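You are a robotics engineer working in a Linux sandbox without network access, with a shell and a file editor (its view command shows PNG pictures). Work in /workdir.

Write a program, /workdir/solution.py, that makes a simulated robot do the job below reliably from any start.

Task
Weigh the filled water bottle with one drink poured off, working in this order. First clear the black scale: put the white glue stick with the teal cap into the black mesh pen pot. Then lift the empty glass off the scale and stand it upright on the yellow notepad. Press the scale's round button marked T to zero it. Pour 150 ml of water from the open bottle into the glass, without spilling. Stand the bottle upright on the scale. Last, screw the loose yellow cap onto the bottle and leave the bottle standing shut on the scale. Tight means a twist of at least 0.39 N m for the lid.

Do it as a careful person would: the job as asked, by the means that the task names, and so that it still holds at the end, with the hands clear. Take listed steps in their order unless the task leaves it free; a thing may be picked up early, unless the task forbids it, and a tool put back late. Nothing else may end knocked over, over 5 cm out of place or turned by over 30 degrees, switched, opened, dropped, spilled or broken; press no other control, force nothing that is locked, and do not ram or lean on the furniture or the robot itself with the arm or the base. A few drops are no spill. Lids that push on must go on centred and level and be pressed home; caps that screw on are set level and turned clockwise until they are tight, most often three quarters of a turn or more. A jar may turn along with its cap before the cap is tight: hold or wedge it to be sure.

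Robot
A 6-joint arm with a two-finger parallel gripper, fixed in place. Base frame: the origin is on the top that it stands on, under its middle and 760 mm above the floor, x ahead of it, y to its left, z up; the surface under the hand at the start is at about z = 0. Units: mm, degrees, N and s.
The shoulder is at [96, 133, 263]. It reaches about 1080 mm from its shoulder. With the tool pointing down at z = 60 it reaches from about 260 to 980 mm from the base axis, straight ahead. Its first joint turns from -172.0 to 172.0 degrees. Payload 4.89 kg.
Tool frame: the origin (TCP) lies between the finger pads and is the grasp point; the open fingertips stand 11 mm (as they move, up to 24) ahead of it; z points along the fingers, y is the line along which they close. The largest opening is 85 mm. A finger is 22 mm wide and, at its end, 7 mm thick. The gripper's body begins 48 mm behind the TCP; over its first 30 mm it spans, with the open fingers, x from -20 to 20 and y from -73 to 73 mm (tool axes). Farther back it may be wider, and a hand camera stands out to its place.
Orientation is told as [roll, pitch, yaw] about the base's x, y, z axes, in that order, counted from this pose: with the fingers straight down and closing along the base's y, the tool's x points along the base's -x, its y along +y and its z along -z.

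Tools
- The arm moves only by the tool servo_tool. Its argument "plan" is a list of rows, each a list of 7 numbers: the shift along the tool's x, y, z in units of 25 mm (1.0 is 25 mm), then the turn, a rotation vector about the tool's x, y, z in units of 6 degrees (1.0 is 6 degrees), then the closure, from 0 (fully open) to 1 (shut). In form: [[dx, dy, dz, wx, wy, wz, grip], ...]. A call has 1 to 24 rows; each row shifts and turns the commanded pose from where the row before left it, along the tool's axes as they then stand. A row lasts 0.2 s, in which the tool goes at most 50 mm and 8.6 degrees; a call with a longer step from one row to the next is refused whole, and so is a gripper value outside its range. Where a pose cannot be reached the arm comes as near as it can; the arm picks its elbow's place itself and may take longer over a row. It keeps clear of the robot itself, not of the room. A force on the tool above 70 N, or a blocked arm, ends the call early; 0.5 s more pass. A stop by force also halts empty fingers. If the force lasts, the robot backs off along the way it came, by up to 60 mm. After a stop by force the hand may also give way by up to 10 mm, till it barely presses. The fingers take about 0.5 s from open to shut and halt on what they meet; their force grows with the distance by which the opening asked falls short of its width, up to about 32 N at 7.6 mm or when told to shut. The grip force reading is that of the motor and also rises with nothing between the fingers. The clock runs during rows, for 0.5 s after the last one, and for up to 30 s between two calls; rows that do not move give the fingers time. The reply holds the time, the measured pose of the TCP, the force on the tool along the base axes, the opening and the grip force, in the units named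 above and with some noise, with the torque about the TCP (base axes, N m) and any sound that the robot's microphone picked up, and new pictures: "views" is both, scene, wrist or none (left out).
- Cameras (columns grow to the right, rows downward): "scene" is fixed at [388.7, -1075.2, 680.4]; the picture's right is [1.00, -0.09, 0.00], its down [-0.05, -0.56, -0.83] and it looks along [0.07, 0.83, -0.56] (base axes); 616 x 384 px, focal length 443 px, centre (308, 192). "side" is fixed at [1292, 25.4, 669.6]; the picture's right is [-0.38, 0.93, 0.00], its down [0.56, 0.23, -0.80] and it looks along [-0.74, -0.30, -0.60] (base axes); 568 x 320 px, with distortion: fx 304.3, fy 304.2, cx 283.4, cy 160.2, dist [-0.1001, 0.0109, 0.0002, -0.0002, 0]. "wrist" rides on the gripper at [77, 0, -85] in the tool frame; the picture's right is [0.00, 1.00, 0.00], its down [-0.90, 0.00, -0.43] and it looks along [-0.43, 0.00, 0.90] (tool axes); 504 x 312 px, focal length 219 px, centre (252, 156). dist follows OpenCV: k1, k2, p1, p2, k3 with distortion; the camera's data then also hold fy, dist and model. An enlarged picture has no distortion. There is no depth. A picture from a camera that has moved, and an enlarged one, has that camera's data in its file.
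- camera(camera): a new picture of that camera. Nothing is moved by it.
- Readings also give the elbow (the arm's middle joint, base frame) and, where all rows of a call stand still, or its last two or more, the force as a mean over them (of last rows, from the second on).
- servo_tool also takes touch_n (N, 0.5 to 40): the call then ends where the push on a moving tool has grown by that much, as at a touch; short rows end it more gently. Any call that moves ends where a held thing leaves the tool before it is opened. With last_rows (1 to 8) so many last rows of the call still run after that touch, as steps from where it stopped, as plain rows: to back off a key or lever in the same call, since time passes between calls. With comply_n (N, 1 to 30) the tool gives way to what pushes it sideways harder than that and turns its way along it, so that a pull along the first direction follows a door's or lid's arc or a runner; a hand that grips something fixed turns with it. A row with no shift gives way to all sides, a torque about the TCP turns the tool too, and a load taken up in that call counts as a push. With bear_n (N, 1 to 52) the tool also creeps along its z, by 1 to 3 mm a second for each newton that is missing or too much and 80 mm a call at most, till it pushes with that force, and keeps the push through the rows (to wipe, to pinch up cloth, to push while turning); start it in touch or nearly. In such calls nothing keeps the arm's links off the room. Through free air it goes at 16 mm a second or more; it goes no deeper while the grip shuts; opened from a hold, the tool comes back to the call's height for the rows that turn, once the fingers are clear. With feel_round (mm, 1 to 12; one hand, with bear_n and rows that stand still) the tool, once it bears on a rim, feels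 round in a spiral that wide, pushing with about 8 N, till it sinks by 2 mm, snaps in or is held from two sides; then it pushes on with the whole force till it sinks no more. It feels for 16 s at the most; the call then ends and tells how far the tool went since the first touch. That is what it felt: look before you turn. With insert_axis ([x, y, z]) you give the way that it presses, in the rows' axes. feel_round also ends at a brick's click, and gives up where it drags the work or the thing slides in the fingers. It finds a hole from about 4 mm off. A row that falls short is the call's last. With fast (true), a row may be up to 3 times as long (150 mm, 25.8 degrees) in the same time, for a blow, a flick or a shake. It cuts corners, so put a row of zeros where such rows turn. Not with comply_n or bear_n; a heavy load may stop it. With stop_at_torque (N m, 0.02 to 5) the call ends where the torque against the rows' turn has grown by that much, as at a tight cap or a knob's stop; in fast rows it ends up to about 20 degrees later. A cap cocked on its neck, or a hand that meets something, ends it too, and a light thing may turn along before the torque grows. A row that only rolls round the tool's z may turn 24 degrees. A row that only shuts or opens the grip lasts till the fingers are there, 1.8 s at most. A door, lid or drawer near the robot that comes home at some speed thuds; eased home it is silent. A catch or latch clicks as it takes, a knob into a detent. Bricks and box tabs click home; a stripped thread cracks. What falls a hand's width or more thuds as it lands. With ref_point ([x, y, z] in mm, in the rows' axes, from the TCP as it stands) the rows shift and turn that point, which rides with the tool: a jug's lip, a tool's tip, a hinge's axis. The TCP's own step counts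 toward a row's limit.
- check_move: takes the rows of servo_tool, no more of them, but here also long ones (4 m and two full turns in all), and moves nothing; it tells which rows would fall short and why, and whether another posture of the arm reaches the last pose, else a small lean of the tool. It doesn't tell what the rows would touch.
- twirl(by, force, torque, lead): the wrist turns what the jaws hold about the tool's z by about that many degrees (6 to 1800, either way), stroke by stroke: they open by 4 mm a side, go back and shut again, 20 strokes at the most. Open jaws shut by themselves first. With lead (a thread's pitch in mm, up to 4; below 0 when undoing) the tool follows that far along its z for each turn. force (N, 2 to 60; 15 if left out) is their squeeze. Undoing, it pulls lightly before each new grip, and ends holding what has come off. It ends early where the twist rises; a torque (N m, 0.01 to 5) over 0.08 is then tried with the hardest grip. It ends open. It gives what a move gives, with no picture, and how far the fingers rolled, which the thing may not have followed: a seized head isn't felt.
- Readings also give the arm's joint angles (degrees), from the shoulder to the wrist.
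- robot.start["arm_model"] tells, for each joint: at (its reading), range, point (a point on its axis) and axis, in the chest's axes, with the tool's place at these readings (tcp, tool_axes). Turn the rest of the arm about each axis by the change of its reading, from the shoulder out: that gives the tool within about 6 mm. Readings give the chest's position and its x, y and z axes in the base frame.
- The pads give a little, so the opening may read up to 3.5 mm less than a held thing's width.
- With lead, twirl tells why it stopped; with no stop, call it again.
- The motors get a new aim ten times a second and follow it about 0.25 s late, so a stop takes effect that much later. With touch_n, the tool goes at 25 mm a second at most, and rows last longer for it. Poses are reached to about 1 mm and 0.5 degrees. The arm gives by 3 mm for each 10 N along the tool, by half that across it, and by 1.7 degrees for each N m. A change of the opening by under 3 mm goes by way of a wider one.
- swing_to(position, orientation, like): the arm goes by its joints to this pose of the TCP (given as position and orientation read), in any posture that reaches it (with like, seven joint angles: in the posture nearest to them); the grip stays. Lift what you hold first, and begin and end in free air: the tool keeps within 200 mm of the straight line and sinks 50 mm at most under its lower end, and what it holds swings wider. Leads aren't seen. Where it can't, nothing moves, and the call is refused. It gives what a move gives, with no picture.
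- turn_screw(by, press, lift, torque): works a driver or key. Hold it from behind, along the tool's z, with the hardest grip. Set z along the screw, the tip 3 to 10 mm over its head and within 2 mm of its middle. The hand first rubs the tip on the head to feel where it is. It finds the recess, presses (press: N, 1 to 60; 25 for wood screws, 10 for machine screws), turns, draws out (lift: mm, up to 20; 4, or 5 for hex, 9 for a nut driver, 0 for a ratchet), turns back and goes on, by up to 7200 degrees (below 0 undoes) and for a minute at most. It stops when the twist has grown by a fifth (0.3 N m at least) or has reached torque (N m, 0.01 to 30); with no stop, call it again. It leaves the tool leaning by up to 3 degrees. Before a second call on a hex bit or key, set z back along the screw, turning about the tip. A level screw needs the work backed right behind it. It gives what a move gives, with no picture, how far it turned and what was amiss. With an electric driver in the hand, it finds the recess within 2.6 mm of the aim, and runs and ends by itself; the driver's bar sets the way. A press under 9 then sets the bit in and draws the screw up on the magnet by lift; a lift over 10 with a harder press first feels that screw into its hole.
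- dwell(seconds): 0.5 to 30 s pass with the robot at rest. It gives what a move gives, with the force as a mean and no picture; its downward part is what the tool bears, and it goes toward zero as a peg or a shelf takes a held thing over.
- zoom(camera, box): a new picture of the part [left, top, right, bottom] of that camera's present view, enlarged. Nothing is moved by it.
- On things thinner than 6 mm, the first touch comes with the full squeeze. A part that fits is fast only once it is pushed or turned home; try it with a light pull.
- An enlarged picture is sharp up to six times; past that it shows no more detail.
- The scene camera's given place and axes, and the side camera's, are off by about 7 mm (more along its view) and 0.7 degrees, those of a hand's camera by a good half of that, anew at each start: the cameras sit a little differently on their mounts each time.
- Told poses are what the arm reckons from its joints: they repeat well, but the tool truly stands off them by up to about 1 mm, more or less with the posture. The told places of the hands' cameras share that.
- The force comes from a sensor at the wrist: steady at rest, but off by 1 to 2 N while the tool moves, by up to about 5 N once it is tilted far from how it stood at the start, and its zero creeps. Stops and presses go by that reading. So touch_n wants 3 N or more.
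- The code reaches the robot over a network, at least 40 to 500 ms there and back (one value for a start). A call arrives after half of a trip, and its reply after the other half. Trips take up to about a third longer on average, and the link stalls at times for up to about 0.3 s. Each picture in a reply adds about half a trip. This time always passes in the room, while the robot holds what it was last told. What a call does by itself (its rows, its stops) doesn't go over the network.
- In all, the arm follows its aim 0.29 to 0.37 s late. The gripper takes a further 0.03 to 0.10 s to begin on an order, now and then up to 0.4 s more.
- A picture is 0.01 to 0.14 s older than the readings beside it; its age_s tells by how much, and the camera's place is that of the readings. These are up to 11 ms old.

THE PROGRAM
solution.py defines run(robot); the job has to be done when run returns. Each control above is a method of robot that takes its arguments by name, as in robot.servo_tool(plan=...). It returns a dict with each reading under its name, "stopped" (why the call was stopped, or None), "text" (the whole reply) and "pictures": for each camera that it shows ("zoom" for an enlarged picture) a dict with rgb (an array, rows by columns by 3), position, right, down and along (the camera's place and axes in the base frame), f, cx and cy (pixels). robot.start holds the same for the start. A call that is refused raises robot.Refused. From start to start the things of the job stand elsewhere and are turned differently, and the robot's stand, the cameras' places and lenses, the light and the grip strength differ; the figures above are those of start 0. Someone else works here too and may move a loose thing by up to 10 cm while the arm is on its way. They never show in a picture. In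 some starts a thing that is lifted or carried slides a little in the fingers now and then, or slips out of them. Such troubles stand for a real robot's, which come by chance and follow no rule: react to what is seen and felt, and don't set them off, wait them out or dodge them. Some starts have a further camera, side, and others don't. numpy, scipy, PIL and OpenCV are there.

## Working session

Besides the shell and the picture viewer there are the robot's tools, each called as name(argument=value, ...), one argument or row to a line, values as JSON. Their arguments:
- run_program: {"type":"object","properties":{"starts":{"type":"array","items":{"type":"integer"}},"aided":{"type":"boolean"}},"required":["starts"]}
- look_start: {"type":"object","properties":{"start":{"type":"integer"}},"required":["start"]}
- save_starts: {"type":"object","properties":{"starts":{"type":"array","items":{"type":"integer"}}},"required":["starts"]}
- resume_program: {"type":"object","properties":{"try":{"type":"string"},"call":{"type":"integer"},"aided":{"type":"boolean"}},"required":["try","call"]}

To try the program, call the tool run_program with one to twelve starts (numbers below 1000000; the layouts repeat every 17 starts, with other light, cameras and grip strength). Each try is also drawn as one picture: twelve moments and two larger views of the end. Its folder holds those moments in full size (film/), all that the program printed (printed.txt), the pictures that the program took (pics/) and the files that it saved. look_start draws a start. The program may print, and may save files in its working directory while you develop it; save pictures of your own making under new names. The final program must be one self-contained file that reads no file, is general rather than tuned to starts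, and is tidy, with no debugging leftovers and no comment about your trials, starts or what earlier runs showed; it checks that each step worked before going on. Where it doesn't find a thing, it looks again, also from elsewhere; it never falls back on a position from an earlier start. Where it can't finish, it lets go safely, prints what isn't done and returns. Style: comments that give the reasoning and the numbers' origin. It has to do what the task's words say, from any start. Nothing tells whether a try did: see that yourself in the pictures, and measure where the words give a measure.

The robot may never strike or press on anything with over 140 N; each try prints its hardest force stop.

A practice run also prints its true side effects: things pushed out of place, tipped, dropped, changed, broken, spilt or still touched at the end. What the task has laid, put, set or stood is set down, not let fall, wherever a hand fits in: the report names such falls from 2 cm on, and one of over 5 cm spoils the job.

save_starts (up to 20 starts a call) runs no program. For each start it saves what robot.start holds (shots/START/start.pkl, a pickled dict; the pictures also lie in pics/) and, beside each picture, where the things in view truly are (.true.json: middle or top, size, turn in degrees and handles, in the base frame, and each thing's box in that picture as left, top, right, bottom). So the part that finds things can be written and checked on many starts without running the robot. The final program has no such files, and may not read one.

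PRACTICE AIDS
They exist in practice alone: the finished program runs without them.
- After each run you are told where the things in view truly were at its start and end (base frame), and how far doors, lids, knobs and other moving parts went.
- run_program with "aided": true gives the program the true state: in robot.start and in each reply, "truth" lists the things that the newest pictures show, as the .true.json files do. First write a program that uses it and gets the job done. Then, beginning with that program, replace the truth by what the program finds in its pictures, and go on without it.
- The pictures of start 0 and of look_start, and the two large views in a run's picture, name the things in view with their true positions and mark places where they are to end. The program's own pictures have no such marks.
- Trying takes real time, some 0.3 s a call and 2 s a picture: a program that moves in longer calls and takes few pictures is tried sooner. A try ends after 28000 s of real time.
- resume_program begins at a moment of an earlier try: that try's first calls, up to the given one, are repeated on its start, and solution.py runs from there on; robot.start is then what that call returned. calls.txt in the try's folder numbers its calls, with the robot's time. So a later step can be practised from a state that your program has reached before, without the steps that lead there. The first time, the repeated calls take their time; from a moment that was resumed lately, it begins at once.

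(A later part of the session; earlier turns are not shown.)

View /workdir/v/scenes0.png

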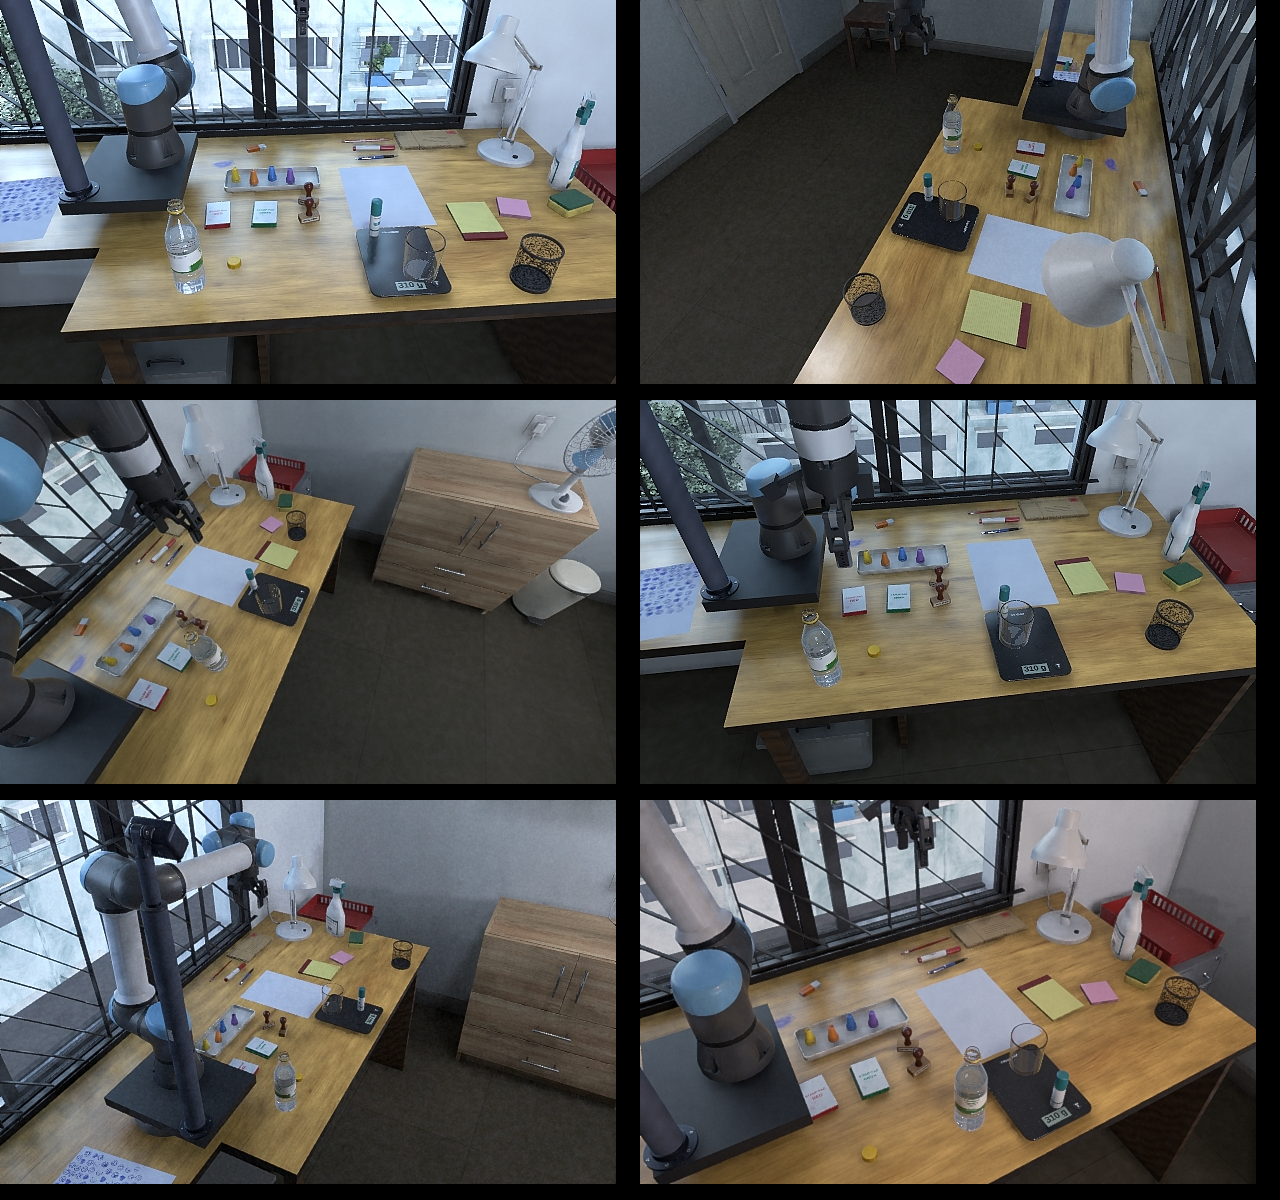

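View /workdir/v/scenes1.png

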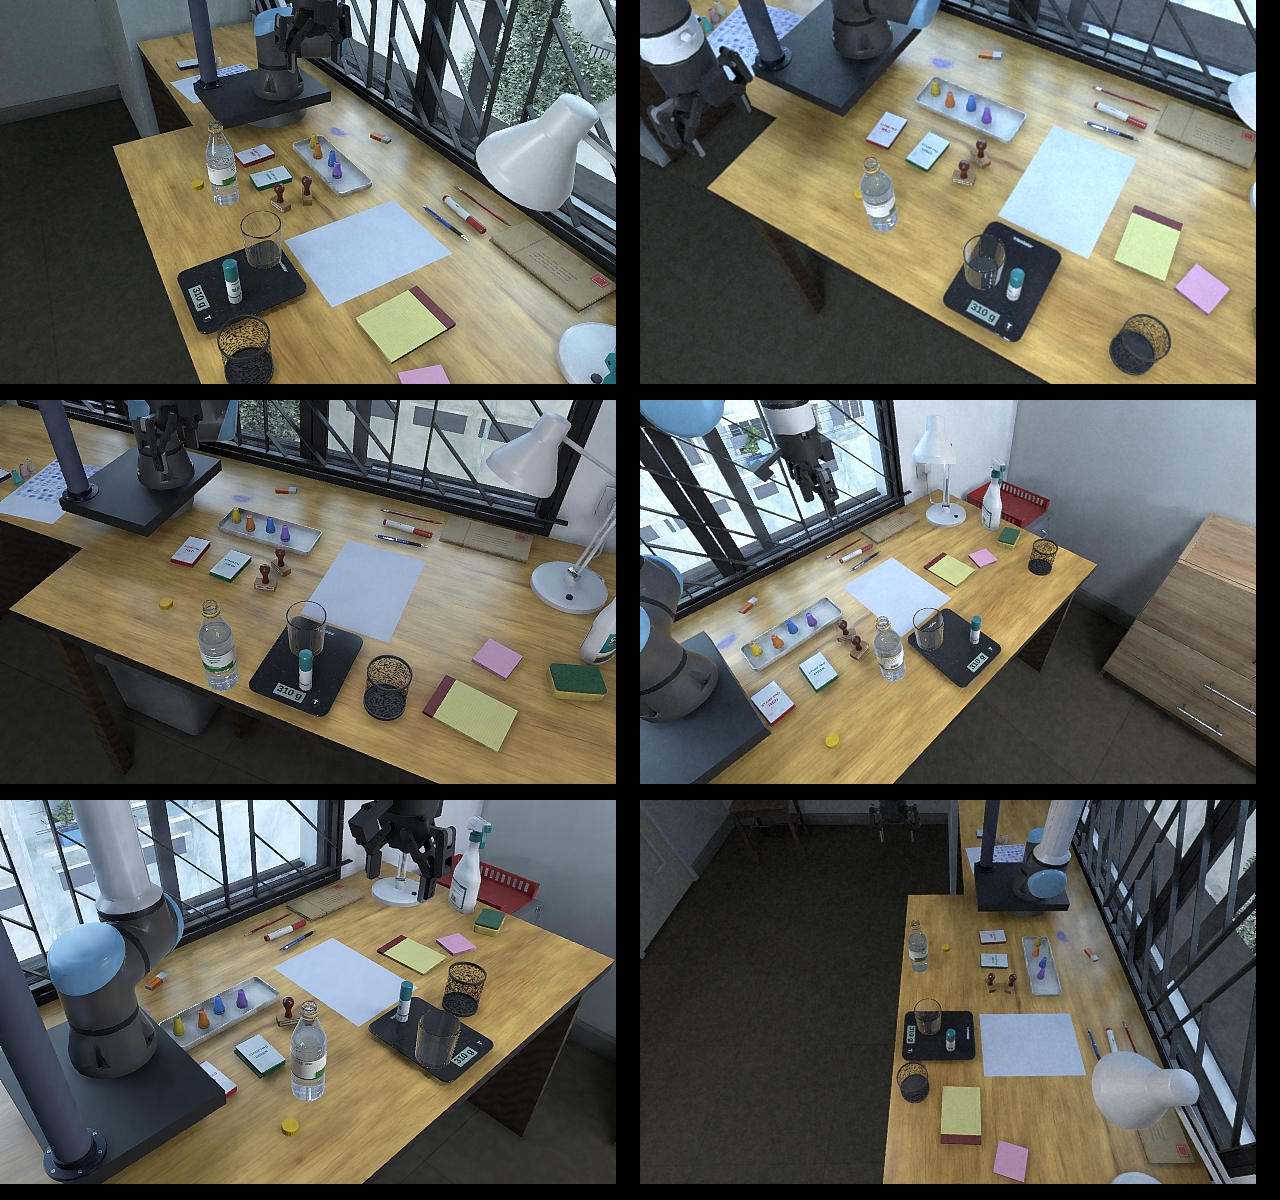

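View /workdir/v/scenes2.png

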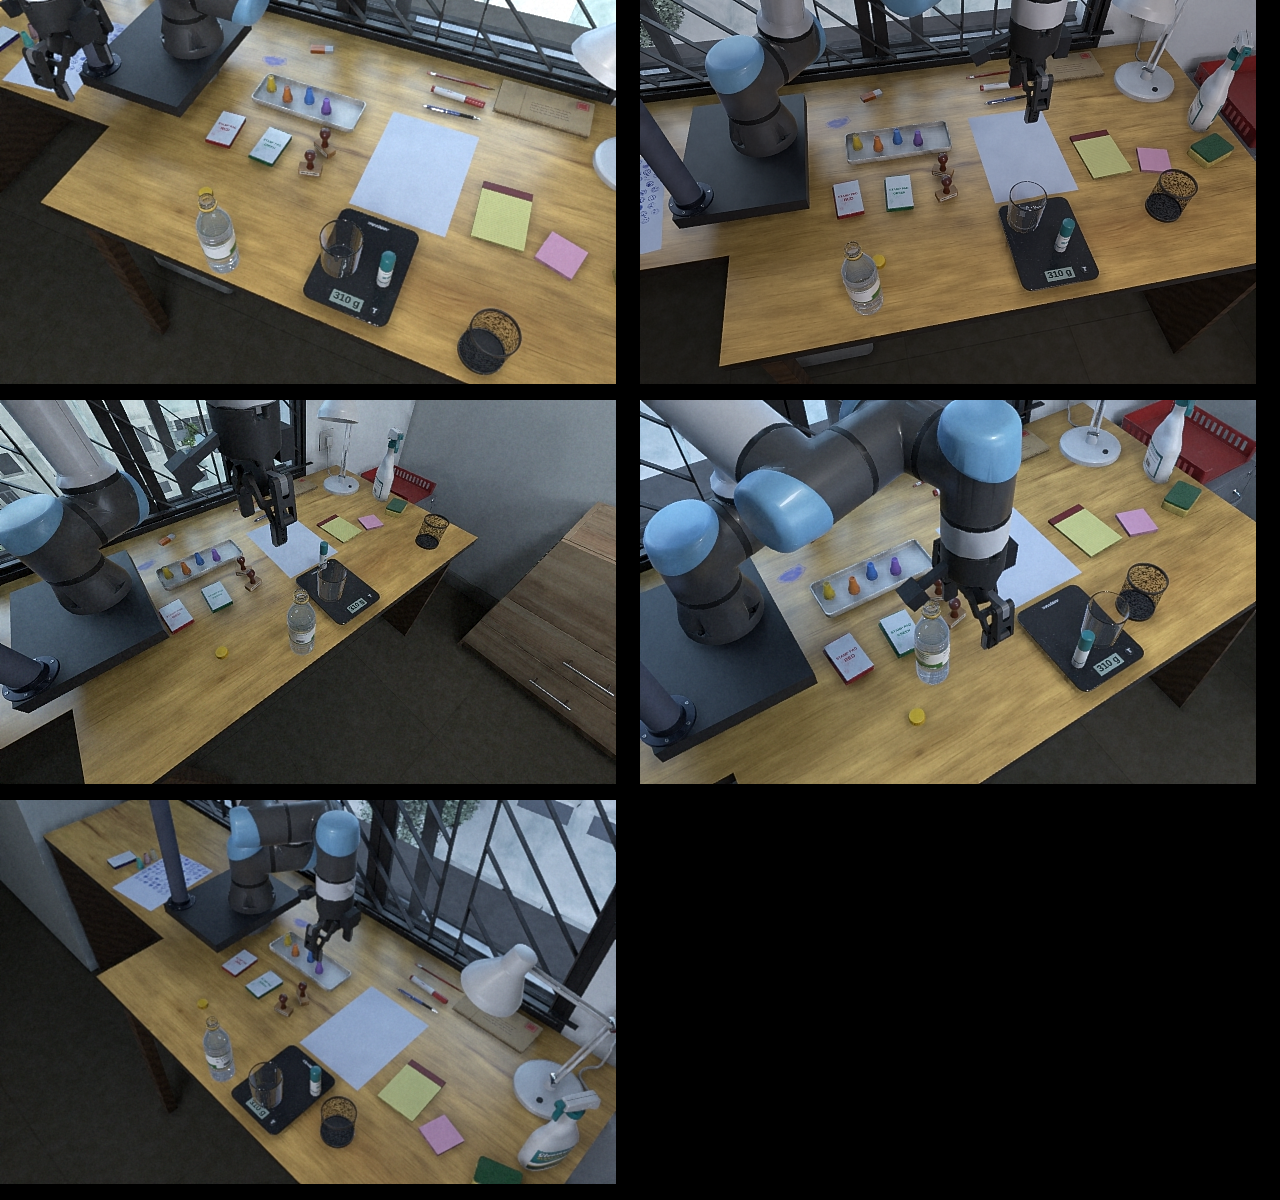

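```bash
mkdir -p /workdir/dev && cd /workdir/dev && cat > base0.py <<'E'
import math, pickle, time
import numpy as np, cv2
from scipy.spatial.transform import Rotation as Rot
R0=np.diag([-1.,1.,-1.])
def rpy2R(o): return Rot.from_euler('xyz',o,degrees=True).as_matrix()@R0
def R2rpy(R): return Rot.from_matrix(R@R0).as_euler('xyz',degrees=True)
def rv(v): return Rot.from_rotvec(np.radians(v)).as_matrix()
def Rz(a): return rv([0,0,a])
def Ry(a): return rv([0,a,0])
def Rx(a): return rv([a,0,0])
class Bot:
    def __init__(s,robot):
        s.r=robot; s.last=robot.start; s.grip=0.0; s.shots=[]
    @property
    def p(s): return np.array(s.last['position'],float)
    @property
    def R(s): return rpy2R(s.last['orientation'])
    def call(s,name,**k):
        r=getattr(s.r,name)(**k)
        if 'position' in r: s.last=r
        if r.get('stopped'): print('STOP',name,r['stopped'])
        return r
    def rows(s,poses):
        p,R=s.p,s.R; out=[]
        for p2,R2 in poses:
            out.append(list(R.T@(p2-p)/25)+list(np.degrees(Rot.from_matrix(R.T@R2).as_rotvec())/6)+[s.grip])
            p,R=p2,R2
        return [[float(x) for x in r] for r in out]
    def move(s,p,R=None,step=40,turn=8,**k):
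        p=np.array(p,float); R=s.R if R is None else R
        p0,Ra=s.p,s.R; w=Rot.from_matrix(Ra.T@R).as_rotvec()
        n=max(1,int(math.ceil(max(np.linalg.norm(p-p0)/step,np.degrees(np.linalg.norm(w))/turn))))
        rows=s.rows([(p0+(p-p0)*t,Ra@Rot.from_rotvec(w*t).as_matrix()) for t in np.arange(1,n+1)/n])
        for i in range(0,n,24):
            r=s.call('servo_tool',plan=rows[i:i+24],**k)
            if r['stopped']: break
        return r
    def setgrip(s,g):
        s.grip=g
        return s.call('servo_tool',plan=[[0,0,0,0,0,0,g]])
    def shot(s,cam='wrist',box=None,tag=''):
        r=s.r.camera(camera=cam) if box is None else s.r.zoom(camera=cam,box=[float(b) for b in box])
        pic=r['pictures'][cam if box is None else 'zoom'] if 'pictures' in r else r[cam if box is None else 'zoom']
        s.shots.append(dict(pic=pic,p=s.p,R=s.R,tag=tag,cam=cam,box=box,truth=r.get('truth')))
        return pic
    def save(s): pickle.dump(s.shots,open('shots.pkl','wb'))
def project(pic,P):
    d=np.asarray(P,float)-pic['position']
    z=d@pic['along']
    return np.stack([pic['cx']+pic['f']*(d@pic['right'])/z,pic['cy']+pic['f']*(d@pic['down'])/z],-1)
def box_at(pic,P,half):
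    c=project(pic,P); h=half*pic['f']/np.linalg.norm(np.asarray(P)-pic['position'])
    return [c[0]-h,c[1]-h,c[0]+h,c[1]+h]
E
cat > e1.py <<'E'
def run(robot):
    b=Bot(robot)
    print(robot.start.keys()); print(robot.start.get('truth'))
    for i in range(5):
        r=b.call('dwell',seconds=1.0); print(r['time_s'],r['ft_force'],r['moment'])
    print(r['text']); print(r.keys())
    r=b.move([520,-350,420],R0); print(r['text'])
    t=time.time(); pic=b.shot(); print('pic time',time.time()-t)
    r=robot.camera(camera='wrist'); print(r.keys(), r['text'])
    t=time.time(); z=b.shot(box=[126,78,378,234]); print('zoom time',time.time()-t, z['rgb'].shape,{k:v for k,v in z.items() if k!='rgb'})
    z=b.shot(box=[0,0,504,312]); print(z['rgb'].shape,{k:v for k,v in z.items() if k!='rgb'})
    z=b.shot(box=box_at(pic,[705,-451,19],40)); print(z['rgb'].shape,{k:v for k,v in z.items() if k!='rgb'})
    z=b.shot(box=box_at(pic,[679,-415,80],80))
    r=b.move([800,-330,400],R0); pic=b.shot()
    z=b.shot(box=box_at(pic,[916,-439,50],80))
    r=b.move([330,-370,420],Rz(-90)@R0); print(r['text']); pic=b.shot()
    z=b.shot(box=box_at(pic,[192,-394,130],110))
    z=b.shot(box=box_at(pic,[280,-340,7],30))
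    sc=b.shot('scene')
    z=b.shot('scene',box=box_at(sc,[192,-394,107],120)); print(z['rgb'].shape,{k:v for k,v in z.items() if k!='rgb'})
    z=b.shot('scene',box=box_at(sc,[650,-380,50],120))
    z=b.shot('scene',box=box_at(sc,[330,-370,520],160))
    for i in range(12):
        r=b.call('dwell',seconds=[0.5,2,10][i//4]); print(r['time_s'],r['ft_force'],r['moment'])
    for g in (0.2,0.4,0.6,0.8,0.9,1.0,0.5,0):
        r=b.setgrip(g); print(g,r['time_s'],r['width'],r['grip_force'])
    b.save()
E
cat base0.py e1.py > ../solution.py
```

```text
(no output)
```

run_program(
  starts=[0],
  aided=true,
)

```text
start 0: the program crashed; ended at 18 s after 23 calls; force stops 0; side effects: none; picture: runs/002_start0/film.png
truly, at the start (base frame, mm): glue stick middle [608.0, -277.0, 67.0], turned 17.0 degrees; empty pen pot middle [916.0, -439.0, 49.0], turned -174.0 degrees; tumbler middle [679.0, -415.0, 64.0], turned -112.0 degrees; small notepad middle [880.0, -228.0, 4.0], turned 179.0 degrees; kitchen scale tare button middle [705.0, -451.0, 19.0], slid to -0.0 (shut 0.0, open 2.0); water bottle middle [192.0, -394.0, 107.0], turned 92.0 degrees; kitchen scale pan top [650.0, -347.0, 18.0], turned 0.0 degrees; purple flower stamp middle [421.0, -8.0, 26.0], turned 75.0 degrees; blue moon stamp middle [369.0, 8.0, 26.0], turned 50.0 degrees; orange sun stamp middle [317.0, -8.0, 26.0], turned 25.0 degrees; thank you stamp middle [465.0, -120.0, 35.0], turned -27.0 degrees; stamp tray middle [370.0, 0.0, 9.0], turned 0.0 degrees; yellow star stamp middle [265.0, 8.0, 26.0], turned 0.0 degrees
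truly, at the end (base frame, mm): glue stick middle [608.0, -277.0, 67.0], turned 17.0 degrees; empty pen pot middle [916.0, -439.0, 49.0], turned -174.0 degrees; tumbler middle [679.0, -415.0, 64.0], turned -112.0 degrees; small notepad middle [880.0, -228.0, 4.0], turned 179.0 degrees; kitchen scale tare button middle [705.0, -451.0, 19.0], slid to -0.0 (shut 0.0, open 2.0); water bottle middle [192.0, -394.0, 107.0], turned 92.0 degrees; kitchen scale pan top [650.0, -347.0, 18.0], turned 0.0 degrees; lid middle [280.0, -340.0, 7.0], turned 0.0 degrees
truly, parts that move: kitchen scale tare button slides from 0 (shut) to 2 (open) mm: -0 at the start, -0 to -0 on the way, -0 at the end
tion: [0.1, -0.1, 263.1]
chest axes: [[1.0, -0.0001, 0.0], [0.0001, 1.0, 0.0], [0.0, 0.0, 1.0]]
pic time 0.8618106842041016
dict_keys(['stopped', 'text', 'taken', 'truth', 'pictures']) taken
zoom time 0.6176116466522217 (312, 504, 3) {'position': array([ 442.3, -348.8,  503.8]), 'right': array([-1.e-04,  1.e+00, -5.e-04]), 'down': array([9.035e-01, 3.000e-04, 4.287e-01]), 'along': array([ 4.287e-01, -4.000e-04, -9.035e-01]), 'f': 437.9, 'cx': 252.0, 'cy': 156.0, 'age_s': 0.087}
(312, 504, 3) {'position': array([ 442.3, -348.7,  503.8]), 'right': array([-1.e-04,  1.e+00, -7.e-04]), 'down': array([9.034e-01, 4.000e-04, 4.287e-01]), 'along': array([ 4.287e-01, -6.000e-04, -9.034e-01]), 'f': 218.9, 'cx': 252.0, 'cy': 156.0, 'age_s': 0.077}
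(312, 504, 3) {'position': array([ 442.3, -348.6,  503.8]), 'right': array([-2.e-04,  1.e+00, -8.e-04]), 'down': array([9.034e-01, 5.000e-04, 4.287e-01]), 'along': array([ 4.287e-01, -7.000e-04, -9.034e-01]), 'f': 2182.3, 'cx': 656.7, 'cy': 38.9, 'age_s': 0.077}
time_s: 16.8
position: [329.4, -370.6, 419.4]
orientation: [0.0, 0.2, -90.1]
ft_force: [0.3, -0.1, 0.1]
moment: [0.02, 0.05, -0.03]
width: 85.1
grip_force: 0.0
joint angles: [-71.0, -7.1, 0.0, 100.4, 93.2, 89.9, 19.1]
elbow: [50.0, 51.9, 684.9]
joints allow a turn about the tool's z of: [150.0, -190.0]
chest position: [0.1, 0.0, 263.1]
chest axes: [[1.0, -0.0001, 0.0], [0.0001, 1.0, 0.0], [0.0, 0.0, 1.0]]
(384, 616, 3) {'position': array([  388.7, -1075.2,   680.4]), 'right': array([ 0.9962, -0.0871,  0.    ]), 'down': array([-0.0485, -0.5551, -0.8304]), 'along': array([ 0.0723,  0.8272, -0.5572]), 'f': 1458.5, 'cx': 736.6, 'cy': 11.5, 'age_s': 0.076}
Traceback (most recent call last):
  File "solution.py", line 75, in run
    z=b.shot('scene',box=box_at(sc,[330,-370,520],160))
  File "solution.py", line 42, in shot
    r=s.r.camera(camera=cam) if box is None else s.r.zoom(camera=cam,box=[float(b) for b in box])
                                                 ~~~~~~~~^^^^^^^^^^^^^^^^^^^^^^^^^^^^^^^^^^^^^^^^
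Refused: -75.0703021925567 is not a number from 0 to 384
```

```bash
cd /workdir; ls -R runs/002_start0 | head -70; cat runs/002_start0/calls.txt | cut -c1-200; cut -c1-300 runs/002_start0/printed.txt | head -30
```

```text
runs/002_start0:
calls.txt
film
film.png
pics
printed.txt
solution.py

runs/002_start0/film:
00_0s.png
01_0s.png
02_6s.png
03_6s.png
04_6s.png
05_13s.png
06_13s.png
07_17s.png
08_17s.png
09_17s.png
10_18s.png
11_18s.png

runs/002_start0/pics:
000_scene.json
000_scene.png
000_side.json
000_side.png
000_wrist.json
000_wrist.png
008_wrist.json
008_wrist.png
009_wrist.json
009_wrist.png
010_zoom.json
010_zoom.png
011_zoom.json
011_zoom.png
012_zoom.json
012_zoom.png
013_zoom.json
013_zoom.png
016_wrist.json
016_wrist.png
017_zoom.json
017_zoom.png
019_wrist.json
019_wrist.png
020_zoom.json
020_zoom.png
021_zoom.json
021_zoom.png
022_scene.json
022_scene.png
023_zoom.json
023_zoom.png
024_zoom.json
024_zoom.png
1 1.6 s dwell
2 3.1 s dwell
3 4.7 s dwell
4 6.2 s dwell
5 7.8 s dwell
6 10.6 s servo_tool
7 10.7 s camera
8 10.7 s camera
9 10.8 s zoom
10 10.9 s zoom
11 11.0 s zoom
12 11.1 s zoom
13 13.4 s servo_tool
14 13.5 s camera
15 13.6 s zoom
16 16.8 s servo_tool
17 16.9 s camera
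18 16.9 s zoom
19 17.0 s zoom
20 17.1 s camera
21 17.4 s zoom
22 17.5 s zoom
dict_keys(['stopped', 'text', 'time_s', 'position', 'orientation', 'ft_force', 'moment', 'width', 'grip_force', 'joint angles', 'elbow', 'chest position', 'chest axes', 'truth', 'pictures', 'arm_model'])
[{'name': 'glue stick', 'centre': [608.0, -277.0, 67.0], 'size': [25.0, 24.0, 97.0], 'yaw': 17.0, 'tilt': 0, 'foot_top_z': [18.0, 115.0]}, {'name': 'empty pen pot', 'centre': [916.0, -439.0, 49.0], 'size': [80.0, 80.0, 98.0], 'yaw': -174.0, 'tilt': 0, 'foot_top_z': [0.0, 98.0]}, {'name': 'tumbler', 
1.6 [-0.1, 0.1, 0.0] [-0.02, -0.01, -0.01]
3.1 [-0.1, 0.1, -0.1] [-0.02, -0.02, 0.0]
4.7 [0.1, 0.2, -0.2] [-0.02, 0.0, 0.0]
6.2 [-0.1, 0.2, -0.5] [-0.03, -0.02, 0.0]
7.8 [-0.3, 0.0, -0.3] [0.0, -0.04, -0.01]
time_s: 7.8
position: [458.3, 31.3, 422.9]
orientation: [-0.1, 0.0, 0.0]
ft_force: [-0.3, 0.0, -0.3]
mean force: [-0.18, 0.01, -0.3]
moment: [0.0, -0.04, -0.01]
width: 85.1
grip_force: 0.1
joint angles: [-15.0, -15.8, 0.0, 106.8, 91.1, 90.1, -15.0]
elbow: [-50.0, 37.1, 672.1]
chest position: [0.1, 0.0, 263.1]
chest axes: [[1.0, 0.0, 0.0], [0.0, 1.0, 0.0], [0.0, 0.0, 1.0]]
dict_keys(['stopped', 'text', 'time_s', 'position', 'orientation', 'ft_force', 'mean force', 'moment', 'width', 'grip_force', 'joint angles', 'elbow', 'chest position', 'chest axes', 'truth', 'pictures'])
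time_s: 10.6
position: [519.7, -349.7, 419.6]
orientation: [0.0, 0.0, 0.0]
ft_force: [0.1, 0.2, -0.3]
moment: [-0.02, 0.03, -0.01]
width: 85.1
grip_force: 0.1
joint angles: [-50.7, 9.5, 0.0, 83.4, 92.9, 90.0, -50.6]
elbow: [110.1, -50.1, 682.0]
joints allow a turn about the tool's z of: [220.0, -120.0]
```

```bash
cd /workdir; cat > mont.py <<'E'
import sys
from PIL import Image, ImageDraw
def mont(files,out,cols=2,scale=1.0):
    ims=[Image.open(f).convert('RGB') for f in files]
    ims=[i.resize((int(i.width*scale),int(i.height*scale)),Image.LANCZOS) for i in ims]
    w=max(i.width for i in ims); h=max(i.height for i in ims)
    W=Image.new('RGB',(w*cols,h*((len(ims)+cols-1)//cols)))
    for k,(i,f) in enumerate(zip(ims,files)):
        ImageDraw.Draw(i).text((2,2),f.split('/')[-1][:-4],fill=(255,0,255))
        W.paste(i,((k%cols)*w,(k//cols)*h))
    W.save(out)
if __name__=='__main__':
    mont(sys.argv[3:],'/workdir/v/m.png',int(sys.argv[1]),float(sys.argv[2]))
E
cd runs/002_start0/pics; python3 /workdir/mont.py 2 1 008_wrist.png 012_zoom.png 013_zoom.png 016_wrist.png 017_zoom.png 019_wrist.png 020_zoom.png 021_zoom.png 023_zoom.png 024_zoom.png
```

```text
(no output)
```

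View /workdir/v/m.png

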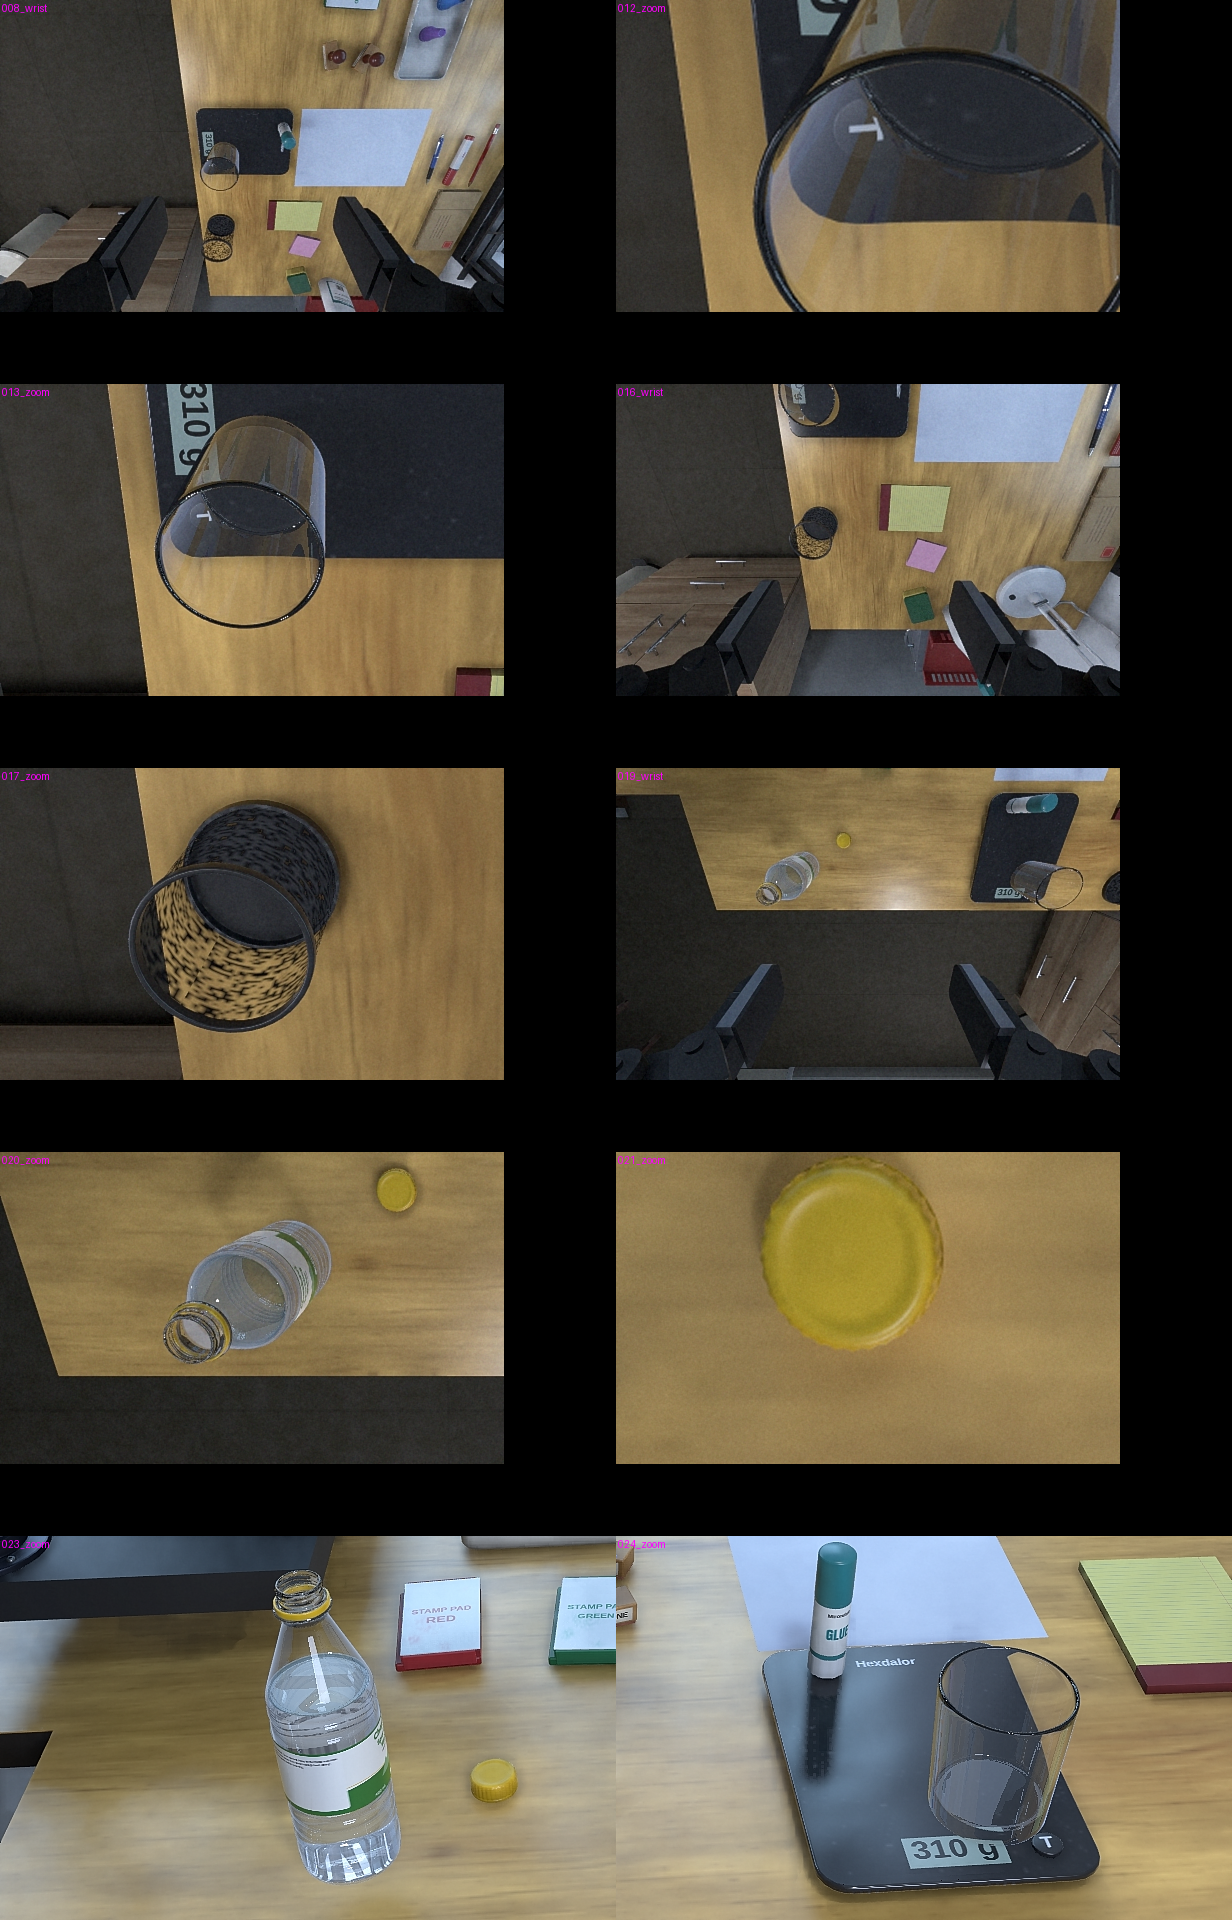

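```bash
cd /workdir/dev; cat > tri.py <<'E'
import pickle,json,numpy as np
def cam(s):
    st=pickle.load(open(f'../shots/{s}/start.pkl','rb')); p=st['scene']
    T={t['name']:t for c in ('scene','side','wrist') for t in json.load(open(f'../shots/{s}/pics/000_{c}.true.json'))['things']}
    off=np.array([650,-347,18])-np.array(T['kitchen scale pan']['top'])
    return p,off
def ray(s,u,v):
    p,off=cam(s); d=p['along']+p['right']*(u-p['cx'])/p['f']+p['down']*(v-p['cy'])/p['f']
    return p['position']+off,d/np.linalg.norm(d)
def tri(obs):
    A=0;b=0
    for s,u,v in obs:
        o,d=ray(s,u,v); M=np.eye(3)-np.outer(d,d); A=A+M; b=b+M@o
    x=np.linalg.solve(A,b)
    return x.round(),[round(np.linalg.norm(np.cross(x-ray(*o)[0],ray(*o)[1]))) for o in obs]
def onz(s,u,v,z):
    o,d=ray(s,u,v); return (o+d*(z-o[2])/d[2]).round()
print('lamp opening',tri([(0,489,56),(6,522,165),(8,522,70),(16,492,186),(1,444,280)]))
print('lamp top',tri([(0,506,20),(6,576,110),(8,552,22),(16,520,155),(1,492,258)]))
print('spray top',tri([(0,583,95),(3,563,74),(5,498,72),(9,358,66),(10,480,20)]))
print('pole foot',tri([(0,80,192),(3,82,188),(6,208,85),(8,80,92),(1,408,82)]))
print('plate corners',tri([(0,182,198),(3,175,195),(6,228,122),(8,140,125)]),tri([(0,197,133),(6,330,95),(8,220,60)]),tri([(0,60,203),(3,63,203),(8,62,102)]))
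print('table corners',onz(0,61,331,0),onz(0,520,129,0),onz(5,614,228,0),onz(10,612,160,0))
print('stamps',onz(0,309,222,0),onz(0,308,204,0),'sponge',onz(0,572,205,15),'pink',onz(0,514,208,8))
E
python3 tri.py
cat > e2.py <<'E'
def run(robot):
    b=Bot(robot)
    for g in (0.2,0.4,0.6,0.8,0.9,1.0,0.5,0):
        r=b.setgrip(g); print(g,r['time_s'],r['width'],r['grip_force'])
    L=[]
    for i in range(100):
        r=b.call('dwell',seconds=1.0); L.append([r['time_s']]+r['mean force']+r['ft_force']+r['moment'])
    b.move([520,-350,420],R0)
    for i in range(30):
        r=b.call('dwell',seconds=1.0); L.append([r['time_s']]+r['mean force']+r['ft_force']+r['moment'])
    b.move([520,-350,420],Rx(60)@R0)
    for i in range(20):
        r=b.call('dwell',seconds=1.0); L.append([r['time_s']]+r['mean force']+r['ft_force']+r['moment'])
    b.move([520,-350,420],R0)
    for i in range(20):
        r=b.call('dwell',seconds=1.0); L.append([r['time_s']]+r['mean force']+r['ft_force']+r['moment'])
    np.save('ft.npy',L)
    sc=b.shot('scene')
    b.move([520,-350,200],R0)
    z=b.shot('scene',box=box_at(sc,[520,-350,300],170))
    b.move([520,-350,200],Rz(90)@R0)
    z=b.shot('scene',box=box_at(sc,[520,-350,300],170))
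    b.setgrip(0.8)
    z=b.shot('scene',box=box_at(sc,[520,-350,250],100))
    b.move([520,-350,200],R0)
    z=b.shot('scene',box=box_at(sc,[520,-350,250],100))
    print(robot.check_move(plan=[[0,0,4,0,0,0,0],[-30,0,0,0,0,0,0]]))
    b.save()
E
cat base0.py e2.py > ../solution.py
```

```text
Traceback (most recent call last):
  File "/workdir/dev/tri.py", line 18, in <module>
    print('lamp opening',tri([(0,489,56),(6,522,165),(8,522,70),(16,492,186),(1,444,280)]))
                         ~~~^^^^^^^^^^^^^^^^^^^^^^^^^^^^^^^^^^^^^^^^^^^^^^^^^^^^^^^^^^^^^^
  File "/workdir/dev/tri.py", line 13, in tri
    o,d=ray(s,u,v); M=np.eye(3)-np.outer(d,d); A=A+M; b=b+M@o
        ~~~^^^^^^^
  File "/workdir/dev/tri.py", line 8, in ray
    p,off=cam(s); d=p['along']+p['right']*(u-p['cx'])/p['f']+p['down']*(v-p['cy'])/p['f']
          ~~~^^^
  File "/workdir/dev/tri.py", line 3, in cam
    st=pickle.load(open(f'../shots/{s}/start.pkl','rb')); p=st['scene']
                                                            ~~^^^^^^^^^
KeyError: 'scene'
```

run_program(
  starts=[0,3],
  aided=true,
)

```text
start 0: the program ran to its end; ended at 291 s after 191 calls; force stops 0; side effects: none; picture: runs/003_start0/film.png
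truly, at the start (base frame, mm): glue stick middle [608.0, -277.0, 67.0], turned 17.0 degrees; empty pen pot middle [916.0, -439.0, 49.0], turned -174.0 degrees; tumbler middle [679.0, -415.0, 64.0], turned -112.0 degrees; small notepad middle [880.0, -228.0, 4.0], turned 179.0 degrees; kitchen scale tare button middle [705.0, -451.0, 19.0], slid to -0.0 (shut 0.0, open 2.0); water bottle middle [192.0, -394.0, 107.0], turned 92.0 degrees; kitchen scale pan top [650.0, -347.0, 18.0], turned 0.0 degrees; purple flower stamp middle [421.0, -8.0, 26.0], turned 75.0 degrees; blue moon stamp middle [369.0, 8.0, 26.0], turned 50.0 degrees; orange sun stamp middle [317.0, -8.0, 26.0], turned 25.0 degrees; thank you stamp middle [465.0, -120.0, 35.0], turned -27.0 degrees; stamp tray middle [370.0, 0.0, 9.0], turned 0.0 degrees; yellow star stamp middle [265.0, 8.0, 26.0], turned 0.0 degrees
truly, at the end (base frame, mm): glue stick middle [608.0, -277.0, 67.0], turned 17.0 degrees; empty pen pot middle [916.0, -439.0, 49.0], turned -174.0 degrees; tumbler middle [679.0, -415.0, 64.0], turned -112.0 degrees; small notepad middle [880.0, -228.0, 4.0], turned 179.0 degrees; kitchen scale tare button middle [705.0, -451.0, 19.0], slid to -0.0 (shut 0.0, open 2.0); water bottle middle [192.0, -394.0, 107.0], turned 92.0 degrees; kitchen scale pan top [650.0, -347.0, 18.0], turned 0.0 degrees; kitchen scale middle [650.0, -365.0, 9.0], turned 0.0 degrees; well done stamp middle [460.0, -190.0, 35.0], turned 14.0 degrees; thank you stamp middle [465.0, -120.0, 35.0], turned -27.0 degrees; lid middle [280.0, -340.0, 7.0], turned 0.0 degrees; lid of the green ink pad middle [350.0, -165.0, 10.0], turned -3.0 degrees; green ink pad middle [348.0, -165.0, 6.0], turned -3.0 degrees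; blank sheet middle [675.0, -85.0, 0.0], its own corners [[570.0, -233.0, 0.0], [780.0, -234.0, 0.0], [780.0, 63.0, 0.0], [570.0, 63.0, 0.0]], 100% lying open; lid of the red ink pad middle [230.0, -160.0, 10.0], turned 4.0 degrees; purple flower stamp middle [421.0, -8.0, 26.0], turned 75.0 degrees
truly, parts that move: kitchen scale tare button slides from 0 (shut) to 2 (open) mm: -0 at the start, -0 to -0 on the way, -0 at the end
5.0 mm and 0.0 degrees; no clear posture reaches the last pose from here)', 'truth': [{'name': 'glue stick', 'centre': [608.0, -277.0, 67.0], 'size': [25.0, 24.0, 97.0], 'yaw': 17.0, 'tilt': 0, 'foot_top_z': [18.0, 115.0]}, {'name': 'empty pen pot', 'centre': [916.0, -439.0, 49.0], 'size': [80.0, 80.0, 98.0], 'yaw': -174.0, 'tilt': 0, 'foot_top_z': [0.0, 98.0]}, {'name': 'tumbler', 'centre': [679.0, -415.0, 64.0], 'size': [80.0, 78.0, 92.0], 'yaw': -112.0, 'tilt': 0, 'foot_top_z': [18.0, 110.0]}, {'name': 'small notepad', 'centre': [880.0, -228.0, 4.0], 'size': [105.0, 148.0, 8.0], 'yaw': 179.0, 'tilt': 0, 'foot_top_z': [0.0, 8.0]}, {'name': 'kitchen scale tare button', 'centre': [705.0, -451.0, 19.0], 'handles': [[705.0, -451.0, 21.0]], 'moves': 'slides', 'axis': [0.0, 0.0, -1.0], 'now': -0.0, 'shut_open': [0.0, 2.0]}, {'name': 'water bottle', 'centre': [192.0, -394.0, 107.0], 'size': [64.0, 64.0, 213.0], 'yaw': 92.0, 'tilt': 0, 'foot_top_z': [0.0, 213.0]}, {'name': 'kitchen scale pan', 'top': [650.0, -347.0, 18.0], 'size': [146.0, 140.0], 'yaw': 0.0}, {'name': 'kitchen scale', 'centre': [650.0, -365.0, 9.0], 'size': [170.0, 220.0, 18.0], 'yaw': 0.0, 'tilt': 0, 'foot_top_z': [0.0, 18.0]}, {'name': 'well done stamp', 'centre': [460.0, -190.0, 35.0], 'size': [52.0, 26.0, 69.0], 'yaw': 14.0, 'tilt': 0, 'foot_top_z': [0.0, 69.0]}, {'name': 'thank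 you stamp', 'centre': [465.0, -120.0, 35.0], 'size': [52.0, 26.0, 69.0], 'yaw': -27.0, 'tilt': 0, 'foot_top_z': [0.0, 69.0]}, {'name': 'lid', 'centre': [280.0, -340.0, 7.0], 'size': [32.0, 32.0, 13.0], 'yaw': 0.0, 'tilt': 0, 'foot_top_z': [0.0, 13.0]}, {'name': 'lid of the green ink pad', 'centre': [350.0, -165.0, 10.0], 'size': [60.0, 99.0, 12.0], 'yaw': -3.0, 'tilt': 0, 'foot_top_z': [4.0, 16.0]}, {'name': 'green ink pad', 'centre': [348.0, -165.0, 6.0], 'size': [64.0, 95.0, 12.0], 'yaw': -3.0, 'tilt': 0, 'foot_top_z': [0.0, 12.0]}, {'name': 'blank sheet', 'centre': [675.0, -85.0, 0.0], 'corners': [[780.0, 63.0, 0.0], [570.0, 63.0, 0.0], [570.0, -233.0, 0.0], [780.0, -234.0, 0.0]], 'top_z': 1.0, 'own_corners': [[570.0, -233.0, 0.0], [780.0, -234.0, 0.0], [780.0, 63.0, 0.0], [570.0, 63.0, 0.0]], 'lies_open': 1.0}, {'name': 'lid of the red ink pad', 'centre': [230.0, -160.0, 10.0], 'size': [60.0, 99.0, 12.0], 'yaw': 4.0, 'tilt': 0, 'foot_top_z': [4.0, 16.0]}, {'name': 'purple flower stamp', 'centre': [421.0, -8.0, 26.0], 'size': [26.0, 25.0, 40.0], 'yaw': 75.0, 'tilt': 0, 'foot_top_z': [6.0, 46.0]}], 'pictures': {}}

start 3: the program ran to its end; ended at 319 s after 191 calls; force stops 0; side effects: none; picture: runs/003_start3/film.png
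truly, at the start (base frame, mm): glue stick middle [611.0, -272.0, 67.0], turned 7.0 degrees; empty pen pot middle [997.0, -387.0, 49.0], turned 0.0 degrees; tumbler middle [622.0, -353.0, 64.0], turned 97.0 degrees; small notepad middle [875.0, -135.0, 4.0], turned 3.0 degrees; kitchen scale tare button middle [705.0, -451.0, 19.0], slid to -0.0 (shut 0.0, open 2.0); water bottle middle [174.0, -397.0, 107.0], turned 89.0 degrees; kitchen scale pan top [650.0, -347.0, 18.0], turned 0.0 degrees
truly, at the end (base frame, mm): glue stick middle [611.0, -272.0, 67.0], turned 7.0 degrees; empty pen pot middle [997.0, -387.0, 49.0], turned 0.0 degrees; tumbler middle [622.0, -353.0, 64.0], turned 97.0 degrees; small notepad middle [875.0, -135.0, 4.0], turned 3.0 degrees; kitchen scale tare button middle [705.0, -451.0, 19.0], slid to -0.0 (shut 0.0, open 2.0); water bottle middle [174.0, -397.0, 107.0], turned 89.0 degrees; kitchen scale pan top [650.0, -347.0, 18.0], turned 0.0 degrees; kitchen scale middle [650.0, -365.0, 9.0], turned 0.0 degrees; well done stamp middle [460.0, -190.0, 35.0], turned 14.0 degrees; thank you stamp middle [465.0, -120.0, 35.0], turned -27.0 degrees; lid middle [280.0, -340.0, 7.0], turned 0.0 degrees; lid of the green ink pad middle [350.0, -165.0, 10.0], turned -3.0 degrees; green ink pad middle [348.0, -165.0, 6.0], turned -3.0 degrees; blank sheet middle [675.0, -85.0, 0.0], its own corners [[570.0, -233.0, 0.0], [780.0, -234.0, 0.0], [780.0, 63.0, 0.0], [570.0, 63.0, 0.0]], 100% lying open; lid of the red ink pad middle [230.0, -160.0, 10.0], turned 4.0 degrees; purple flower stamp middle [421.0, -8.0, 26.0], turned 75.0 degrees
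truly, parts that move: kitchen scale tare button slides from 0 (shut) to 2 (open) mm: -0 at the start, -0 to -0 on the way, -0 at the end
rt by 355.0 mm and 0.0 degrees; no clear posture reaches the last pose from here)', 'truth': [{'name': 'glue stick', 'centre': [611.0, -272.0, 67.0], 'size': [25.0, 24.0, 97.0], 'yaw': 7.0, 'tilt': 0, 'foot_top_z': [18.0, 115.0]}, {'name': 'empty pen pot', 'centre': [997.0, -387.0, 49.0], 'size': [80.0, 80.0, 98.0], 'yaw': 0.0, 'tilt': 0, 'foot_top_z': [0.0, 98.0]}, {'name': 'tumbler', 'centre': [622.0, -353.0, 64.0], 'size': [80.0, 78.0, 92.0], 'yaw': 97.0, 'tilt': 0, 'foot_top_z': [18.0, 110.0]}, {'name': 'small notepad', 'centre': [875.0, -135.0, 4.0], 'size': [105.0, 148.0, 8.0], 'yaw': 3.0, 'tilt': 0, 'foot_top_z': [0.0, 8.0]}, {'name': 'kitchen scale tare button', 'centre': [705.0, -451.0, 19.0], 'handles': [[705.0, -451.0, 21.0]], 'moves': 'slides', 'axis': [0.0, 0.0, -1.0], 'now': -0.0, 'shut_open': [0.0, 2.0]}, {'name': 'water bottle', 'centre': [174.0, -397.0, 107.0], 'size': [64.0, 64.0, 213.0], 'yaw': 89.0, 'tilt': 0, 'foot_top_z': [0.0, 213.0]}, {'name': 'kitchen scale pan', 'top': [650.0, -347.0, 18.0], 'size': [146.0, 140.0], 'yaw': 0.0}, {'name': 'kitchen scale', 'centre': [650.0, -365.0, 9.0], 'size': [170.0, 220.0, 18.0], 'yaw': 0.0, 'tilt': 0, 'foot_top_z': [0.0, 18.0]}, {'name': 'well done stamp', 'centre': [460.0, -190.0, 35.0], 'size': [52.0, 26.0, 69.0], 'yaw': 14.0, 'tilt': 0, 'foot_top_z': [0.0, 69.0]}, {'name': 'thank you stamp', 'centre': [465.0, -120.0, 35.0], 'size': [52.0, 26.0, 69.0], 'yaw': -27.0, 'tilt': 0, 'foot_top_z': [0.0, 69.0]}, {'name': 'lid', 'centre': [280.0, -340.0, 7.0], 'size': [32.0, 32.0, 13.0], 'yaw': 0.0, 'tilt': 0, 'foot_top_z': [0.0, 13.0]}, {'name': 'lid of the green ink pad', 'centre':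 [350.0, -165.0, 10.0], 'size': [60.0, 99.0, 12.0], 'yaw': -3.0, 'tilt': 0, 'foot_top_z': [4.0, 16.0]}, {'name': 'green ink pad', 'centre': [348.0, -165.0, 6.0], 'size': [64.0, 95.0, 12.0], 'yaw': -3.0, 'tilt': 0, 'foot_top_z': [0.0, 12.0]}, {'name': 'blank sheet', 'centre': [675.0, -85.0, 0.0], 'corners': [[780.0, 63.0, 0.0], [570.0, 63.0, 0.0], [570.0, -233.0, 0.0], [780.0, -234.0, 0.0]], 'top_z': 1.0, 'own_corners': [[570.0, -233.0, 0.0], [780.0, -234.0, 0.0], [780.0, 63.0, 0.0], [570.0, 63.0, 0.0]], 'lies_open': 1.0}, {'name': 'lid of the red ink pad', 'centre': [230.0, -160.0, 10.0], 'size': [60.0, 99.0, 12.0], 'yaw': 4.0, 'tilt': 0, 'foot_top_z': [4.0, 16.0]}, {'name': 'purple flower stamp', 'centre': [421.0, -8.0, 26.0], 'size': [26.0, 25.0, 40.0], 'yaw': 75.0, 'tilt': 0, 'foot_top_z': [6.0, 46.0]}], 'pictures': {}}
```

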